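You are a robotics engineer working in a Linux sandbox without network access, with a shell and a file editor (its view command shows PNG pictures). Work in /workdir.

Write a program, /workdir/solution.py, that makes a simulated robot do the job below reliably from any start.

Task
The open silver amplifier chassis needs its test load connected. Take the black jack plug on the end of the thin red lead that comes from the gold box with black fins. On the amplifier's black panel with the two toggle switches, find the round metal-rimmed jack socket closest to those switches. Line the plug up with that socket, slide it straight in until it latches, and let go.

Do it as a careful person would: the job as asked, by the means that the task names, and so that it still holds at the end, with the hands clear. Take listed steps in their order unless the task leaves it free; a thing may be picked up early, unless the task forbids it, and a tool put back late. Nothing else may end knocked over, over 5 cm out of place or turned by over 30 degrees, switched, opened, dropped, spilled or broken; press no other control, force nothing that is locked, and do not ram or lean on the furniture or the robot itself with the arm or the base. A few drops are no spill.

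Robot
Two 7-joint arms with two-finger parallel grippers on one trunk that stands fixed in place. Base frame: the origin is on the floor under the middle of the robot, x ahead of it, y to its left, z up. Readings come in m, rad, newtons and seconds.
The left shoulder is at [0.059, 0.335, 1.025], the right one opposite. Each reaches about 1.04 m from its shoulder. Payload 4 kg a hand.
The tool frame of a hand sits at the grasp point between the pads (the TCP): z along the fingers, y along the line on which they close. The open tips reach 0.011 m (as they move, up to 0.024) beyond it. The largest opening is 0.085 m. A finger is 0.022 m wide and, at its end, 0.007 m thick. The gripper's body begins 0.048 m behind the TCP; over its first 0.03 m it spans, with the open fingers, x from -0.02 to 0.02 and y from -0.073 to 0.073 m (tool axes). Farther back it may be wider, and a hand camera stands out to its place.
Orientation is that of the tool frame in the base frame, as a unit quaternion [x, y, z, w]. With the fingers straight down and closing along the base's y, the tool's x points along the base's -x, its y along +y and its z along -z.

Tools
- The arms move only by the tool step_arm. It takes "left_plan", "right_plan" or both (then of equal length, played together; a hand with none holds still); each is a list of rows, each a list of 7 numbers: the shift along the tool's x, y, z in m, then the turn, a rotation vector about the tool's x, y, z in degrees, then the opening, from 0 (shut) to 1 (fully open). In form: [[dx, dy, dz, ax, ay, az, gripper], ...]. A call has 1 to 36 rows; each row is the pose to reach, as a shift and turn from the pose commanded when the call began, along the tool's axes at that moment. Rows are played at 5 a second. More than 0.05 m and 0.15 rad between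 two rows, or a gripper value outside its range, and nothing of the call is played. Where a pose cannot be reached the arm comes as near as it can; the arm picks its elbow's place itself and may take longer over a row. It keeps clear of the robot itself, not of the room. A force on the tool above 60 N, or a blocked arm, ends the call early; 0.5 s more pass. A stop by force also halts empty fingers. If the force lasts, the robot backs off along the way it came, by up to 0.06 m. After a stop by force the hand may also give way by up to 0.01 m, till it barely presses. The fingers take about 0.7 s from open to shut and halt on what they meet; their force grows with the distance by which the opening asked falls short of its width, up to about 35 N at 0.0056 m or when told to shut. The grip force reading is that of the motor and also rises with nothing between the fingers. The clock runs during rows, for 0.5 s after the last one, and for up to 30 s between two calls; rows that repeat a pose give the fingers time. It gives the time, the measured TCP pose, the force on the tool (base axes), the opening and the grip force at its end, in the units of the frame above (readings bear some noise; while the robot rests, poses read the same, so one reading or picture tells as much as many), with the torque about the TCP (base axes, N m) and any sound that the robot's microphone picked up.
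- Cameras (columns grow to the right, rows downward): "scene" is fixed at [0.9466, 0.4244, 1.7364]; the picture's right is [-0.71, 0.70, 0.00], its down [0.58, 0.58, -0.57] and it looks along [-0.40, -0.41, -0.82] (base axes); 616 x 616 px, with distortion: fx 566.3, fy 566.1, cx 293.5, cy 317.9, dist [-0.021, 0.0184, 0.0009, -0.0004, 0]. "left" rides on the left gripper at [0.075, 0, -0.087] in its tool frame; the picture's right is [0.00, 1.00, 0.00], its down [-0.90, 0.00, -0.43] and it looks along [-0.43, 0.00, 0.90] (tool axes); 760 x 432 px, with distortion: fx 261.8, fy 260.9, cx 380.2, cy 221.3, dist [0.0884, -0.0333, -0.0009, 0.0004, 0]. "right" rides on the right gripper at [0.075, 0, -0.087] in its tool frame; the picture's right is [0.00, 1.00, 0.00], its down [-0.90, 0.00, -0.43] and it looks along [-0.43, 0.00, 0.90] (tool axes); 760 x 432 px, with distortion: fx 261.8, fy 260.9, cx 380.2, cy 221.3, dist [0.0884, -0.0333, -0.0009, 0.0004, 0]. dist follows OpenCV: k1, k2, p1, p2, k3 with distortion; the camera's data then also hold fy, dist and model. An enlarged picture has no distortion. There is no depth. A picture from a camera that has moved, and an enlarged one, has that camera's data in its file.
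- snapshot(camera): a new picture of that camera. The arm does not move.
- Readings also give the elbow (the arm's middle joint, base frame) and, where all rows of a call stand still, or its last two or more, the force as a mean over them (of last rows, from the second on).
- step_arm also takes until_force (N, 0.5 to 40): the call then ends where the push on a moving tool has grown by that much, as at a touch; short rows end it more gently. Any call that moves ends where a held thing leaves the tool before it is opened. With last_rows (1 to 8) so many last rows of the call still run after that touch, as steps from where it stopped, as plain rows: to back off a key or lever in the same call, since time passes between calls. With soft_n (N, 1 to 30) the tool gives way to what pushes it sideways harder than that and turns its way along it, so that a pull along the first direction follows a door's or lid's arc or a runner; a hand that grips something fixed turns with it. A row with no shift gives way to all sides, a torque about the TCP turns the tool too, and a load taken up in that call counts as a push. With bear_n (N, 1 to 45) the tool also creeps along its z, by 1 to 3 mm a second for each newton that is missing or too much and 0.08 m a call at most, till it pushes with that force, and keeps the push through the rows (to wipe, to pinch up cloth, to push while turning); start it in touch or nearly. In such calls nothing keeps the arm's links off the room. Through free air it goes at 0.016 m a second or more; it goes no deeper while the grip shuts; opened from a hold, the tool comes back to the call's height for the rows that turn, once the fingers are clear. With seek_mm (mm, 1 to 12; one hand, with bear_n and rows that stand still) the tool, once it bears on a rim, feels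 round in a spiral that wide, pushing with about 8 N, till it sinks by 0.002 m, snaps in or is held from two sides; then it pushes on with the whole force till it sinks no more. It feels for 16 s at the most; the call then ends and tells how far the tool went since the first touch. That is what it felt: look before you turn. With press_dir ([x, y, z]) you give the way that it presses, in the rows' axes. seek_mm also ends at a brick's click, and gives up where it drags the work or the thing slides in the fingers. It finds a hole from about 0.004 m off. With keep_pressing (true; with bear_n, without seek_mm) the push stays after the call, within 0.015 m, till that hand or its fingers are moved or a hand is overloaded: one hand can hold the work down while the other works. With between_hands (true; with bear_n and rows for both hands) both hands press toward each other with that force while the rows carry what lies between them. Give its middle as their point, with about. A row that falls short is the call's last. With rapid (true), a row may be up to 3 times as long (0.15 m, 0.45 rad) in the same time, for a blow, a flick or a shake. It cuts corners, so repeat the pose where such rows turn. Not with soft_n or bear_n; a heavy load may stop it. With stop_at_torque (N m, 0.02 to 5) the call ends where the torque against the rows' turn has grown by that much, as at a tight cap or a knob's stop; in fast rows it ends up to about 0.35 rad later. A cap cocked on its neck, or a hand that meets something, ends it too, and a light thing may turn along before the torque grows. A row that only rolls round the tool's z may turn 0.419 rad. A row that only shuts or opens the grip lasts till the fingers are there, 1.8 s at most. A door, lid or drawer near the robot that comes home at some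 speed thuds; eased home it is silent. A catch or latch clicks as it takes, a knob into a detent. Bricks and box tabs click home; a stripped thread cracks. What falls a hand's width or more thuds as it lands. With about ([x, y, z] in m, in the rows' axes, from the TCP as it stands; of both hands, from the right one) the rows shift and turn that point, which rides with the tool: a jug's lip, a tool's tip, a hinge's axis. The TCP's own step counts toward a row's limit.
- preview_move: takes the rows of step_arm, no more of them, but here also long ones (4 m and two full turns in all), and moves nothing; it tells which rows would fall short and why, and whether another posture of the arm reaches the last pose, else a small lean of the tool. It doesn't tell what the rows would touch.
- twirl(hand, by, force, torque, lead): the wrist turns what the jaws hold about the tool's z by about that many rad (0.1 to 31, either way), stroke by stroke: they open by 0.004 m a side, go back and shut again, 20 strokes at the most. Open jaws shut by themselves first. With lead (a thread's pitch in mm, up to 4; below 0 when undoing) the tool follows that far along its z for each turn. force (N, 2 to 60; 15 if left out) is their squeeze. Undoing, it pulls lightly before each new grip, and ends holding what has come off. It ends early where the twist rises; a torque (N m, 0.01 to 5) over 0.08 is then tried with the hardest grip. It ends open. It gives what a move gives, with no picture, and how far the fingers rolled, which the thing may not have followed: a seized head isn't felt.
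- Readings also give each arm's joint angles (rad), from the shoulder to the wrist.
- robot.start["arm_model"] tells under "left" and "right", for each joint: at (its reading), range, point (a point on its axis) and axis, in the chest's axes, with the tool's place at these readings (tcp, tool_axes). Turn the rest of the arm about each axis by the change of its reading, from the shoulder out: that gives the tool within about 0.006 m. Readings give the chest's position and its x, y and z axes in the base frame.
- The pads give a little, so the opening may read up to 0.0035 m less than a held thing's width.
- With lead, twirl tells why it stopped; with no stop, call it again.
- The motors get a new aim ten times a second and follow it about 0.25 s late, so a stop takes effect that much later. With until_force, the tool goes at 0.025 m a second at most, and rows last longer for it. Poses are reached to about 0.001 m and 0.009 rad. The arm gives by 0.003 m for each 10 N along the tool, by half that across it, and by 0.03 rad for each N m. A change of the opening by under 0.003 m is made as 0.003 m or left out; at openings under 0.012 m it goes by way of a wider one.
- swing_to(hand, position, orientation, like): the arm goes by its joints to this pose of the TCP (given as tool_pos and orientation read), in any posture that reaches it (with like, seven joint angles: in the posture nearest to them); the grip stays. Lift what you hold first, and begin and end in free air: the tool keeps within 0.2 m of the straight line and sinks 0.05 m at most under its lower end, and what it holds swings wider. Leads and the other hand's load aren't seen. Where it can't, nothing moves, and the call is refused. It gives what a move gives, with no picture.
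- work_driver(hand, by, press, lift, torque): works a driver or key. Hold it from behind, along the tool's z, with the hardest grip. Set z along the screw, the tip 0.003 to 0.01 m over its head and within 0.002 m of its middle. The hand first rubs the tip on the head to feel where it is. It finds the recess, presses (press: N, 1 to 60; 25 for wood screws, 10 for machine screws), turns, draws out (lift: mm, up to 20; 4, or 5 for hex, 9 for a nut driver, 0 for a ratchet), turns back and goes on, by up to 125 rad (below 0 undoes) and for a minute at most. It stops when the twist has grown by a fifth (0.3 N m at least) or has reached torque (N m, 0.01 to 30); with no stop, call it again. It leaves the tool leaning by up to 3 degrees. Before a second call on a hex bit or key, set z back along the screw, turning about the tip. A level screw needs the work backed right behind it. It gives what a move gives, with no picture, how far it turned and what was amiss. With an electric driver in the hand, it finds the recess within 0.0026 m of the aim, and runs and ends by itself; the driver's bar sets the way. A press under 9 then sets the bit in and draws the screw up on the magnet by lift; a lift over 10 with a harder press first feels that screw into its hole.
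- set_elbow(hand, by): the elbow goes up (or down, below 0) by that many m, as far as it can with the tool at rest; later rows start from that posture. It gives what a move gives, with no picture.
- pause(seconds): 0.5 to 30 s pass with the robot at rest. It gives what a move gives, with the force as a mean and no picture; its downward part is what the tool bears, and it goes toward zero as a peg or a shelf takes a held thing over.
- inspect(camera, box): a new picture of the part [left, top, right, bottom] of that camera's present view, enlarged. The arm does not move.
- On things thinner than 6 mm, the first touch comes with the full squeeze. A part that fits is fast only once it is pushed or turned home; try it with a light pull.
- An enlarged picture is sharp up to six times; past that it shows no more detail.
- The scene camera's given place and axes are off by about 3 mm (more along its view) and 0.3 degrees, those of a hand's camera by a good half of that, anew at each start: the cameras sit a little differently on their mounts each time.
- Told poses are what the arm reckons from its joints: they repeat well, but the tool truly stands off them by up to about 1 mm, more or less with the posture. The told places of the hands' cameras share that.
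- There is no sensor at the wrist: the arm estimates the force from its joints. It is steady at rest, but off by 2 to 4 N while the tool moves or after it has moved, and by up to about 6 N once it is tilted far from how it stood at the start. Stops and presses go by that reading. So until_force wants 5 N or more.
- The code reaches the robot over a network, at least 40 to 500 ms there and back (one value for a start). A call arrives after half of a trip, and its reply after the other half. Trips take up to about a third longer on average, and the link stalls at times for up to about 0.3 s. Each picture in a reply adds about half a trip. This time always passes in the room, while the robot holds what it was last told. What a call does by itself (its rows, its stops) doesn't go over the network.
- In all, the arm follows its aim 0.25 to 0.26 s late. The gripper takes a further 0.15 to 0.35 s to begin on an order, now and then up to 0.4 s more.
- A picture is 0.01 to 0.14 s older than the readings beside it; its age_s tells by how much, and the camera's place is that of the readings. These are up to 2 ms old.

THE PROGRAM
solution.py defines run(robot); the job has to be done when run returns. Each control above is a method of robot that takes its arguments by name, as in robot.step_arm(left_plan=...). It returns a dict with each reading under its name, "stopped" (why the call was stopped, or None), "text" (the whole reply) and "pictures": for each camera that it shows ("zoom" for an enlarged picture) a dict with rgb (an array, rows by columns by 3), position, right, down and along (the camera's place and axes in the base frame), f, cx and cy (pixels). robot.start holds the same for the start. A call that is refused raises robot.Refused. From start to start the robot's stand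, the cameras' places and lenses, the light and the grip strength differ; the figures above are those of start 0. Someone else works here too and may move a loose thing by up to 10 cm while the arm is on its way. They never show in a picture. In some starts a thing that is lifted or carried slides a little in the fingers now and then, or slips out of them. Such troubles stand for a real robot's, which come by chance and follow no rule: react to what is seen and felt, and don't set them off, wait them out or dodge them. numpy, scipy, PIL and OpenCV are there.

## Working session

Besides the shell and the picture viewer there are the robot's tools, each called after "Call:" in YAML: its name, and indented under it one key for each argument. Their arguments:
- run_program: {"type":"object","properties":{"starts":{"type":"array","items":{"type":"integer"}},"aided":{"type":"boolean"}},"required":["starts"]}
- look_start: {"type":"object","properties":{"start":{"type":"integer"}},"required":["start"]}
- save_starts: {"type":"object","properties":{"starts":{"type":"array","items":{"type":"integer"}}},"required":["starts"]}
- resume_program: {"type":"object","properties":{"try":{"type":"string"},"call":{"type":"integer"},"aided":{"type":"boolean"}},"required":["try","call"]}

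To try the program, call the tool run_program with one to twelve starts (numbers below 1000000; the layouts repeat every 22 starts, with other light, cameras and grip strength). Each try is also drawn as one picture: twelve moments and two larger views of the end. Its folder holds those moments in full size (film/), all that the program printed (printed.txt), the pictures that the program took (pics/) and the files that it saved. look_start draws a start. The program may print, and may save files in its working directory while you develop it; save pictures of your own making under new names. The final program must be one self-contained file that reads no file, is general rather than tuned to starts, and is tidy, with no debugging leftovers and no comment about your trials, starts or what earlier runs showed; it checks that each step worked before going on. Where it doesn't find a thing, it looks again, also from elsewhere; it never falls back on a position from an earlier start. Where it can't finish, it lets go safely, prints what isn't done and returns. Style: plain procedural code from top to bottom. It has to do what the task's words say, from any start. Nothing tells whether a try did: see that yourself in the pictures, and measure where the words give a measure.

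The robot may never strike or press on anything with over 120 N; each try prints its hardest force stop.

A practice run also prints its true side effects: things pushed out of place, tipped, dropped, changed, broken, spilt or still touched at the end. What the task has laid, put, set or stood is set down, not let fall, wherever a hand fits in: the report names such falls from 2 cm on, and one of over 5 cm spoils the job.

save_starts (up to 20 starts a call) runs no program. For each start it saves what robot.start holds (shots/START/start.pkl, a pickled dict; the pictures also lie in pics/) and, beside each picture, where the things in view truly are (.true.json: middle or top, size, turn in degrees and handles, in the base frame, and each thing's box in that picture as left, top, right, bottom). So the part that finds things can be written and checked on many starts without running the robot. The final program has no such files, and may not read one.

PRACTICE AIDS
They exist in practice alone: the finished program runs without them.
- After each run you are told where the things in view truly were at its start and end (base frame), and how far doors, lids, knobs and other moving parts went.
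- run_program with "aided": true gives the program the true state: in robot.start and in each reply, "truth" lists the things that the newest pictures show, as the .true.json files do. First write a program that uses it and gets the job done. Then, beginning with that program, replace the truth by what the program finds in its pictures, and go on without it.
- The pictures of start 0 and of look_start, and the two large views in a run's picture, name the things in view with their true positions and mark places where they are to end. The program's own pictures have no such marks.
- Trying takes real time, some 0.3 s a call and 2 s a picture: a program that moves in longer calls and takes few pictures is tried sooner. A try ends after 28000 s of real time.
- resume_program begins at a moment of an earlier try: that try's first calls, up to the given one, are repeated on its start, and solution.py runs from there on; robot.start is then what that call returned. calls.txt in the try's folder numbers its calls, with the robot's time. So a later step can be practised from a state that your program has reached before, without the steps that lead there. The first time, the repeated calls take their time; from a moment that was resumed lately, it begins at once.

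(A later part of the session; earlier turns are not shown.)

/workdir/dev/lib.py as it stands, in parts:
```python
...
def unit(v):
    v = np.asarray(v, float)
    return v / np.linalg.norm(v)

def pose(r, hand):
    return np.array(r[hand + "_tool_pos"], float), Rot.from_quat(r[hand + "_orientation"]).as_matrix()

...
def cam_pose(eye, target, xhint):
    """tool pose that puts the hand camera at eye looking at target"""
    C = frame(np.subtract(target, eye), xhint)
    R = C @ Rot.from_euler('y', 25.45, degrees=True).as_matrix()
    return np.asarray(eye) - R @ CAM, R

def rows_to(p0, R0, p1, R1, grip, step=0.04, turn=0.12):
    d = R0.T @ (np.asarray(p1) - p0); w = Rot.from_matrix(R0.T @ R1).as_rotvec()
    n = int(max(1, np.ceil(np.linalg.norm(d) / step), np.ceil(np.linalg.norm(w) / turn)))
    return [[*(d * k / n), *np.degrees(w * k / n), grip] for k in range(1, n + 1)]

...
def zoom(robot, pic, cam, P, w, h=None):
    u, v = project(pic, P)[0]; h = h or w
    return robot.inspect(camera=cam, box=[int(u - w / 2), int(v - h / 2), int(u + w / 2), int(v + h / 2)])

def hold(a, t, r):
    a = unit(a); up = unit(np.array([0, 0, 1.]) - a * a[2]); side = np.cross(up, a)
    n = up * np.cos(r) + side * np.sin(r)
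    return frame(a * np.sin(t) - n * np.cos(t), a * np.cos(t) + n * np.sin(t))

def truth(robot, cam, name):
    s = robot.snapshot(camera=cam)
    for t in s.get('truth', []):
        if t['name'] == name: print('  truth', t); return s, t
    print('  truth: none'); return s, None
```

Call:
run_program:
  starts: [0]
  aided: true

```text
start 0: the program ran to its end; ended at 46 s after 28 calls; force stops 0; side effects: load plug is still touched; picture: runs/005_start0/film.png
truly, at the start (base frame, m): speaker plug middle [0.628, 0.43, 0.752], turned -177.0 degrees; internal speaker jack middle [0.714, -0.274, 0.896], turned -91.0 degrees; fuse cap middle [0.694, -0.15, 0.896], turned -91.0 degrees
truly, at the end (base frame, m): speaker plug middle [0.663, -0.274, 0.897], turned -87.0 degrees; internal speaker jack middle [0.714, -0.274, 0.896], turned -91.0 degrees; amplifier standby switch middle [0.688, -0.234, 0.892], turned to 18.0 degrees (shut -18.0, open 18.0); amplifier power switch middle [0.689, -0.207, 0.886], turned to -18.0 degrees (shut -18.0, open 18.0); fuse cap middle [0.694, -0.15, 0.896], turned -91.0 degrees; valve shield middle [0.731, -0.313, 0.836], turned -91.0 degrees; power valve middle [0.734, -0.183, 0.831], turned -91.0 degrees; valve shield middle [0.73, -0.358, 0.836], turned -91.0 degrees; amplifier chassis middle [0.786, -0.281, 0.858], turned -91.0 degrees; power valve middle [0.736, -0.113, 0.831], turned -91.0 degrees; valve shield middle [0.728, -0.444, 0.836], turned -91.0 degrees; treble knob middle [0.88, -0.314, 0.89], turned to -50.0 degrees (shut -140.0, open 140.0); bass knob middle [0.882, -0.214, 0.89], turned to -50.0 degrees (shut -140.0, open 140.0); fibreboard middle [0.804, -0.356, 0.753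], turned -91.0 degrees; valve shield middle [0.727, -0.491, 0.836], turned -91.0 degrees; reverb knob middle [0.884, -0.114, 0.89], turned to -50.0 degrees (shut -140.0, open 140.0)
truly, parts that move: bench outlet switch turns from -12 (shut) to 12 (open) degrees: -12 at the start, -12 to -12 on the way, -12 at the end; test button slides from 0 (shut) to 2 (open) mm: -0 at the start, -0 to -0 on the way, -0 at the end; amplifier power switch turns from -18 (shut) to 18 (open) degrees: -18 at the start, -18 to -18 on the way, -18 at the end; reverb knob turns from -140 (shut) to 140 (open) degrees: -50 at the start, -50 to -50 on the way, -50 at the end; amplifier standby switch turns from -18 (shut) to 18 (open) degrees: 18 at the start, 18 to 18 on the way, 18 at the end; bass knob turns from -140 (shut) to 140 (open) degrees: -50 at the start, -50 to -50 on the way, -50 at the end; treble knob turns from -140 (shut) to 140 (open) degrees: -50 at the start, -50 to -50 on the way, -50 at the end
.34, -2.405] []
  truth {'name': 'speaker plug', 'centre': [0.628, -0.272, 0.896], 'size': [0.013, 0.013, 0.07], 'yaw': -90.0, 'tilt': 92, 'foot_top_z': [0.886, 0.907]}
right move [ 0.639 -0.315  1.1  ] err [-0.2411  0.1902  0.0786] 0.952 None [-2.9, 1.8, 1.2] 0.0851 [0.546, 0.154, 0.003, 1.269, 0.0, 1.655, 2.716] []
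right move [ 0.639 -0.315  0.968] err [-0.2414  0.1903  0.2113] 0.952 None [-2.5, 0.9, 0.8] 0.0851 [0.548, 0.152, 0.003, 1.269, 0.002, 1.655, 2.714] []
  truth {'name': 'speaker plug', 'centre': [0.628, -0.272, 0.896], 'size': [0.013, 0.013, 0.07], 'yaw': -90.0, 'tilt': 92, 'foot_top_z': [0.886, 0.907]}
left move [ 0.636 -0.26   0.911] err [-0.0006  0.0001  0.0007] 0.007 None [-3.2, 0.7, 0.3] 0.0133 [0.557, 0.96, -0.511, 1.29, 1.588, 0.33, -2.297] []
  truth {'name': 'speaker plug', 'centre': [0.653, -0.273, 0.897], 'size': [0.013, 0.013, 0.07], 'yaw': -89.0, 'tilt': 92, 'foot_top_z': [0.887, 0.908]}
  truth {'name': 'speaker plug', 'centre': [0.653, -0.273, 0.897], 'size': [0.013, 0.013, 0.07], 'yaw': -89.0, 'tilt': 92, 'foot_top_z': [0.887, 0.908]}
left move [ 0.681 -0.261  0.911] err [-0.0346 -0.0003  0.0003] 0.004 stopped in row 11 (left hand): the force on the tool changed by as much as was asked; the commanded pose now lies on the row's line, as far along as the tool got [-3.1, 1.3, -1.6] 0.0129 [0.543, 0.983, -0.538, 1.243, 1.504, 0.349, -2.176] []
clock: 45.3
left_tool_pos: [0.6461, -0.2609, 0.9116]
left_orientation: [0.898, 0.095, 0.279, 0.327]
left_ft_force: [-3.1, 1.3, -1.6]
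left_torque: [-0.12, -0.6, 0.14]
left_opening: 0.0129
left_grip_force: 34.6
left_joint angles: [0.543, 0.983, -0.538, 1.243, 1.504, 0.349, -2.176]
left_elbow: [0.3619, 0.1549, 1.261]
right_tool_pos: [0.3976, -0.124, 1.1791]
right_orientation: [-0.059, 0.998, 0.015, 0.031]
right_ft_force: [-1.4, 1.1, 0.6]
right_torque: [-0.3, -0.19, -0.03]
right_opening: 0.0851
right_grip_force: 0.1
right_joint angles: [0.548, 0.152, 0.003, 1.269, 0.002, 1.655, 2.714]
right_elbow: [0.1169, -0.3009, 1.4411]
left joints allow a turn about the tool's z of: [5.236, -1.396]
chest position: [-0.0, 0.0002, 1.0249]
chest axes: [[1.0, 0.0, 0.0], [0.0, 1.0, 0.0], [0.0, 0.0, 1.0]]
stopped in row 11 (left hand): the force on the tool changed by as much as was asked; the commanded pose now lies on the row's line, as far along as the tool got
  truth {'name': 'speaker plug', 'centre': [0.663, -0.274, 0.897], 'size': [0.013, 0.013, 0.07], 'yaw': -87.0, 'tilt': 93, 'foot_top_z': [0.886, 0.907]}
```

```bash
cd /workdir; grep -v -e '^right_' -e chest -e elbow runs/005_start0/printed.txt | head -70; ls runs/005_start0/pics/*.png
```

```text
clock: 14.8
left_tool_pos: [0.6284, 0.4119, 0.8917]
left_orientation: [0.656, 0.691, 0.208, -0.221]
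left_ft_force: [-0.1, 0.0, 1.4]
left_torque: [-0.16, 0.05, 0.05]
left_opening: 0.0851
left_grip_force: 0.1
left_joint angles: [0.161, 0.846, -0.003, 1.253, 0.635, 1.264, -2.056]
  truth {'name': 'speaker plug', 'centre': [0.628, 0.43, 0.752], 'size': [0.013, 0.013, 0.07], 'yaw': -177.0, 'tilt': 90, 'foot_top_z': [0.745, 0.758]}
left move [0.629 0.412 0.792] err [ 0.0004 -0.0007  0.0005] 0.002 None [0.7, 1.6, 1.3] 0.0334 [0.164, 0.988, 0.005, 1.312, 0.675, 1.093, -2.182] []
  truth {'name': 'speaker plug', 'centre': [0.628, 0.43, 0.752], 'size': [0.013, 0.013, 0.07], 'yaw': -177.0, 'tilt': 90, 'foot_top_z': [0.745, 0.758]}
left move [0.629 0.412 0.766] err [ 0.0005 -0.0002  0.0041] 0.002 stopped in row 14 (left hand): the force on the tool changed by as much as was asked; the commanded pose now lies on the row's line, as far along as the tool got [-0.7, 0.5, 1.4] 0.0334 [0.169, 1.026, 0.017, 1.314, 0.677, 1.058, -2.201] []
clock: 21.4
left_tool_pos: [0.6294, 0.4118, 0.7701]
left_orientation: [0.656, 0.692, 0.207, -0.217]
left_ft_force: [-0.7, 0.5, 1.4]
left_torque: [-0.2, -0.02, 0.14]
left_opening: 0.0334
left_grip_force: 0.4
left_joint angles: [0.169, 1.026, 0.017, 1.314, 0.677, 1.058, -2.201]
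left joints allow a turn about the tool's z of: [5.585, -1.92]
stopped in row 14 (left hand): the force on the tool changed by as much as was asked; the commanded pose now lies on the row's line, as far along as the tool got
left move [0.629 0.412 0.772] err [-0.0003  0.0006 -0.0006] 0.004 None [0.2, 0.5, -0.1] 0.0334 [0.169, 1.021, 0.019, 1.319, 0.679, 1.054, -2.203] []
clock: 24.7
left_tool_pos: [0.6286, 0.4126, 0.7715]
left_orientation: [0.657, 0.692, 0.207, -0.216]
left_ft_force: [0.0, 0.5, -0.1]
left_mean force: [0.1, 0.49, -0.05]
left_torque: [-0.07, -0.03, -0.04]
left_opening: 0.0133
left_grip_force: 34.7
left_joint angles: [0.169, 1.021, 0.019, 1.319, 0.679, 1.054, -2.203]
left joints allow a turn about the tool's z of: [5.411, -1.92]
left move [0.629 0.412 0.822] err [ 0.0009 -0.0001 -0.0003] 0.007 None [-0.8, 0.1, -0.3] 0.0133 [0.166, 0.948, 0.012, 1.292, 0.648, 1.143, -2.126] []
  truth {'name': 'speaker plug', 'centre': [0.629, 0.429, 0.803], 'size': [0.013, 0.013, 0.07], 'yaw': 34.0, 'tilt': 93, 'foot_top_z': [0.794, 0.811]}
left move [0.571 0.197 0.84 ] err [-0.     -0.0007 -0.0001] 0.001 None [-1.6, 0.9, -1.3] 0.0133 [0.503, 0.656, -0.079, 1.923, 1.213, 0.628, -2.14] []
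left move [0.603 0.026 0.88 ] err [ 0.0012  0.0006 -0.0015] 0.006 None [-1.4, 1.8, -0.2] 0.0133 [0.51, 0.684, -0.283, 1.702, 1.182, 0.604, -1.648] []
left move [ 0.598 -0.117  0.909] err [-0.0012 -0.0003  0.0013] 0.004 None [-2.3, 2.2, -0.2] 0.0133 [0.6, 0.717, -0.307, 1.569, 1.176, 0.435, -1.869] []
left move [ 0.611 -0.259  0.911] err [ 0.0012  0.0001 -0.    ] 0.008 None [-2.1, 1.3, -0.9] 0.0133 [0.578, 0.929, -0.501, 1.356, 1.663, 0.34, -2.405] []
  truth {'name': 'speaker plug', 'centre': [0.628, -0.272, 0.896], 'size': [0.013, 0.013, 0.07], 'yaw': -90.0, 'tilt': 92, 'foot_top_z': [0.886, 0.907]}
right move [ 0.639 -0.315  1.1  ] err [-0.2411  0.1902  0.0786] 0.952 None [-2.9, 1.8, 1.2] 0.0851 [0.546, 0.154, 0.003, 1.269, 0.0, 1.655, 2.716] []
right move [ 0.639 -0.315  0.968] err [-0.2414  0.1903  0.2113] 0.952 None [-2.5, 0.9, 0.8] 0.0851 [0.548, 0.152, 0.003, 1.269, 0.002, 1.655, 2.714] []
  truth {'name': 'speaker plug', 'centre': [0.628, -0.272, 0.896], 'size': [0.013, 0.013, 0.07], 'yaw': -90.0, 'tilt': 92, 'foot_top_z': [0.886, 0.907]}
left move [ 0.636 -0.26   0.911] err [-0.0006  0.0001  0.0007] 0.007 None [-3.2, 0.7, 0.3] 0.0133 [0.557, 0.96, -0.511, 1.29, 1.588, 0.33, -2.297] []
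  truth {'name': 'speaker plug', 'centre': [0.653, -0.273, 0.897], 'size': [0.013, 0.013, 0.07], 'yaw': -89.0, 'tilt': 92, 'foot_top_z': [0.887, 0.908]}
  truth {'name': 'speaker plug', 'centre': [0.653, -0.273, 0.897], 'size': [0.013, 0.013, 0.07], 'yaw': -89.0, 'tilt': 92, 'foot_top_z': [0.887, 0.908]}
left move [ 0.681 -0.261  0.911] err [-0.0346 -0.0003  0.0003] 0.004 stopped in row 11 (left hand): the force on the tool changed by as much as was asked; the commanded pose now lies on the row's line, as far along as the tool got [-3.1, 1.3, -1.6] 0.0129 [0.543, 0.983, -0.538, 1.243, 1.504, 0.349, -2.176] []
clock: 45.3
left_tool_pos: [0.6461, -0.2609, 0.9116]
left_orientation: [0.898, 0.095, 0.279, 0.327]
left_ft_force: [-3.1, 1.3, -1.6]
left_torque: [-0.12, -0.6, 0.14]
left_opening: 0.0129
left_grip_force: 34.6
left_joint angles: [0.543, 0.983, -0.538, 1.243, 1.504, 0.349, -2.176]
left joints allow a turn about the tool's z of: [5.236, -1.396]
stopped in row 11 (left hand): the force on the tool changed by as much as was asked; the commanded pose now lies on the row's line, as far along as the tool got
  truth {'name': 'speaker plug', 'centre': [0.663, -0.274, 0.897], 'size': [0.013, 0.013, 0.07], 'yaw': -87.0, 'tilt': 93, 'foot_top_z': [0.886, 0.907]}
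runs/005_start0/pics/000_left.png
runs/005_start0/pics/000_right.png
runs/005_start0/pics/000_scene.png
runs/005_start0/pics/003_left.png
runs/005_start0/pics/005_left.png
runs/005_start0/pics/011_left.png
runs/005_start0/pics/012_zoom.png
runs/005_start0/pics/019_left.png
runs/005_start0/pics/020_zoom.png
runs/005_start0/pics/024_right.png
runs/005_start0/pics/025_zoom.png
runs/005_start0/pics/027_right.png
runs/005_start0/pics/028_zoom.png
runs/005_start0/pics/029_left.png
runs/005_start0/pics/030_zoom.png
runs/005_start0/pics/033_right.png
runs/005_start0/pics/034_zoom.png
```

View /workdir/runs/005_start0/film.png

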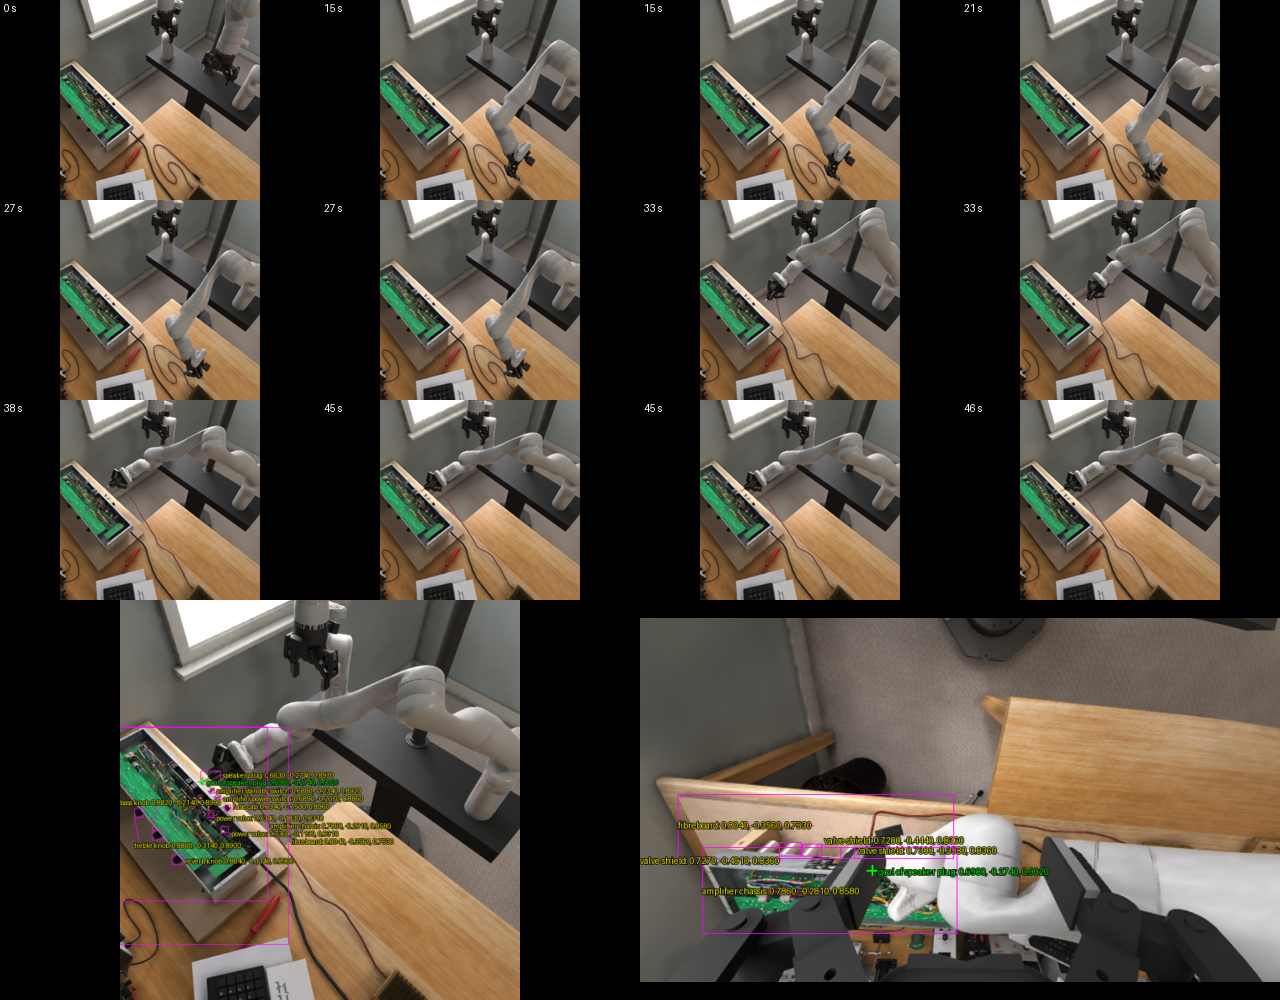

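```bash
cd /workdir; cat > dev/mont.py <<'E'
import sys
from PIL import Image, ImageDraw
fs=sys.argv[2:]; n=int(sys.argv[1]); W=1520//n if n>1 else 760
ims=[Image.open(f).convert('RGB') for f in fs]
ims=[i.resize((W,int(i.height*W/i.width))) for i in ims]
H=max(i.height for i in ims)
im=Image.new('RGB',(W*n,H*((len(ims)+n-1)//n)))
for k,(i,f) in enumerate(zip(ims,fs)):
    ImageDraw.Draw(i).text((3,3),f[-32:],fill=(255,255,0)); im.paste(i,(k%n*W,k//n*H))
im.save('/workdir/pics/m.png')
E
cd runs/005_start0/pics; python3 ../../../dev/mont.py 2 003_left.png 005_left.png 011_left.png 012_zoom.png 019_left.png 020_zoom.png 029_left.png 030_zoom.png
```

```text
(no output)
```

View /workdir/pics/m.png

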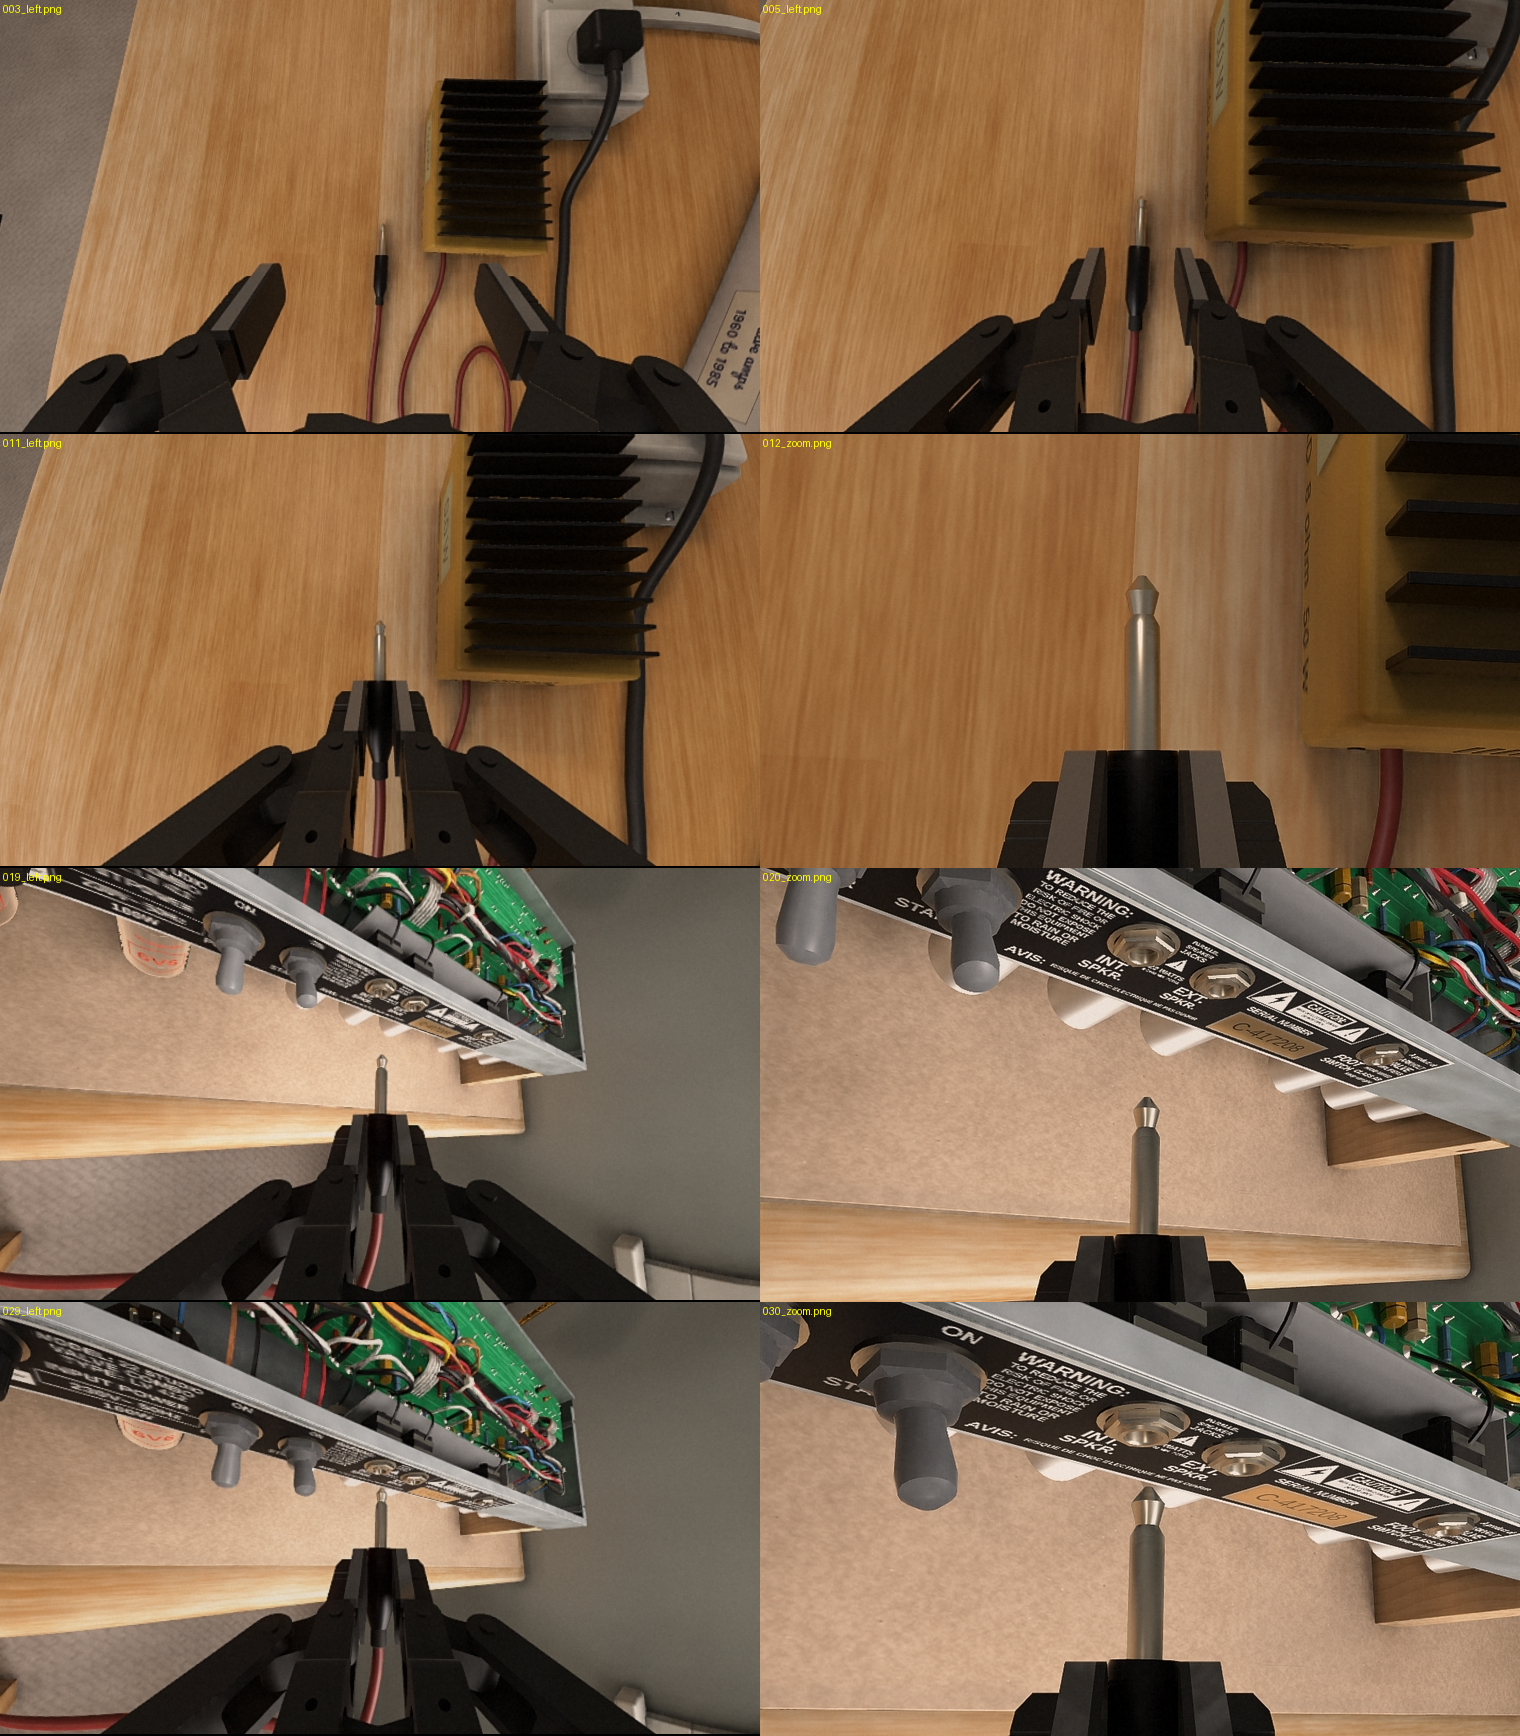

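```bash
cd /workdir; cat >> dev/lib.py <<'E'

def ray(pic, uv):
    K = np.array([[pic['f'], 0, pic['cx']], [0, pic.get('fy', pic['f']), pic['cy']], [0, 0, 1.]])
    n = cv2.undistortPoints(np.array(uv, float).reshape(-1, 1, 2), K, np.array(pic.get('dist', np.zeros(5)), float)).reshape(-1, 2)
    d = n[:, :1] * pic['right'] + n[:, 1:] * pic['down'] + pic['along']
    return d / np.linalg.norm(d, axis=1, keepdims=True)
E
cat > dev/t1.py <<'E'
import sys; sys.path.insert(0,'dev')
from lib import *
S=pickle.load(open('shots/0/start.pkl','rb'))
def at(c,uv,z):
    p=S['pictures'][c]; d=ray(p,uv)[0]; return np.round(p['position']+d*(z-p['position'][2])/d[2],3)
print('wall',at('right',(237,200),0),at('right',(205,40),0))
print('bench corner',at('right',(68,245),.745),at('right',(415,245),.745),at('right',(415,252),.745))
print('side table',at('right',(426,121),.745),at('left',(243,101),.745),at('left',(271,240),.745), at('left',(750,97),.745))
print('board',at('right',(90,263),.761),at('left',(301,255),.761))
print('sill',at('scene',(100,122),1.0),at('scene',(455,112),0))
E
python3 dev/t1.py
```

```text
wall [ 0.776 -0.827 -0.   ] [ 0.109 -0.783  0.   ]
bench corner [ 0.601 -0.792  0.745] [ 0.603 -0.015  0.745] [ 0.623 -0.014  0.745]
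side table [ 0.332 -0.011  0.745] [ 0.335 -0.012  0.745] [ 0.618 -0.016  0.745] [0.331 0.876 0.745]
board [ 0.638 -0.745  0.761] [0.649 0.051 0.761]
sill [ 0.518 -0.585  1.   ] [-1.381 -0.763  0.   ]
```

```bash
cd /workdir; cat >> dev/lib.py <<'E'

def tr(r, name='speaker plug'):
    for t in r.get('truth', []):
        if t['name'] == name: return t
E
cat > dev/e3.py <<'E'
def run(robot):
    r = robot.start
    T = {t['name']: t for t in r['truth']}
    plug = np.array(T['speaker plug']['centre']); jack = np.array([0.714, plug[1] - 0.704, 0.896])
    ja = np.array([np.cos(np.radians(-1)), np.sin(np.radians(-1)), 0]); jack = jack - 0.0165 * ja
    t = np.radians(22)
    zt = 0.745 + 0.024 * np.cos(t) + 0.011 * np.sin(t) + 0.0005
    back = 0.024 * np.sin(t) + 0.011 * np.cos(t) + 0.004
    def mv(r, hand, p, R, g, **kw):
        while True:
            rows = rows_to(*pose(r, hand), p, R, g, kw.pop('step', 0.04))
            r = robot.step_arm(**{hand + "_plan": [[float(v) for v in q] for q in rows[:36]]}, **kw)
            if len(rows) <= 36 or r["stopped"]: break
        q, Q = pose(r, hand); tt = tr(r)
        if hand == 'left' and tt: print(r['clock'], np.round(q, 3), 'e', round(np.linalg.norm(q - p), 3), 'plug', tt['centre'], tt.get('yaw'), tt.get('tilt'), 'loc', np.round(Q.T @ (tt['centre'] - q) * 1000), r['left_opening'], r['left_grip_force'], r['stopped'] or '', r.get('sound', ''))
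        elif np.linalg.norm(q - p) > 0.004: print('short', hand, q - p)
        return r
    p, Q = cam_pose(jack + [-0.20, -0.22, 0.08], jack + [-0.02, 0, -0.06], [0, 0, -1])
    r = mv(r, 'right', p, Q, 1)
    a = unit([np.cos(np.radians(93)), np.sin(np.radians(93)), 0])
    R = hold(a, t, 0)
    p = plug + (0.008 - back) * a; p[2] = zt
    r = robot.swing_to(hand='left', position=list(p + [0, 0, 0.12]), orientation=list(Rot.from_matrix(R).as_quat()), like=[0.1, 0.8, -0.1, 1.4, 0.75, 1.0, -2.2])
    s, tt = truth(robot, 'left', 'speaker plug')
    plug = np.array(tt['centre'])
    p = plug + (0.008 - back) * a; p[2] = zt
    r = mv(r, 'left', p + [0, 0, 0.02], R, 0.4)
    r = mv(r, 'left', p, R, 0.4)
    r = mv(r, 'left', p, R, 0)
    r = mv(r, 'left', p, R, 0)
    r = mv(r, 'left', p + [0, 0, 0.02], R, 0, step=0.005)
    loc = R.T @ (plug + 0.039 * a - p)
    def go(r, tip, a, roll, **kw):
        Q = hold(a, t, np.radians(roll)); return mv(r, 'left', np.asarray(tip) - Q @ loc, Q, 0, **kw)
    r = go(r, [0.62, jack[1] + 0.5, 0.82], [1, 0.6, 0], 0)
    r = go(r, [0.66, jack[1] + 0.3, 0.86], [1, 0, 0], 0)
    r = go(r, [0.655, jack[1] + 0.15, 0.89], [1, 0, 0], 20)
    r = go(r, jack - 0.03 * ja, ja, 50)
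    r = go(r, jack - 0.012 * ja, ja, 50)
    print(r['left_joint angles'])
    s, tt = truth(robot, 'right', 'speaker plug')
    zoom(robot, s['pictures']['right'], 'right', jack - 0.02 * ja, 126, 72)
    r = robot.pause(seconds=5)
    r = go(r, jack - 0.012 * ja, ja, 50)
E
cat dev/lib.py dev/e3.py > solution.py
```

```text
(no output)
```

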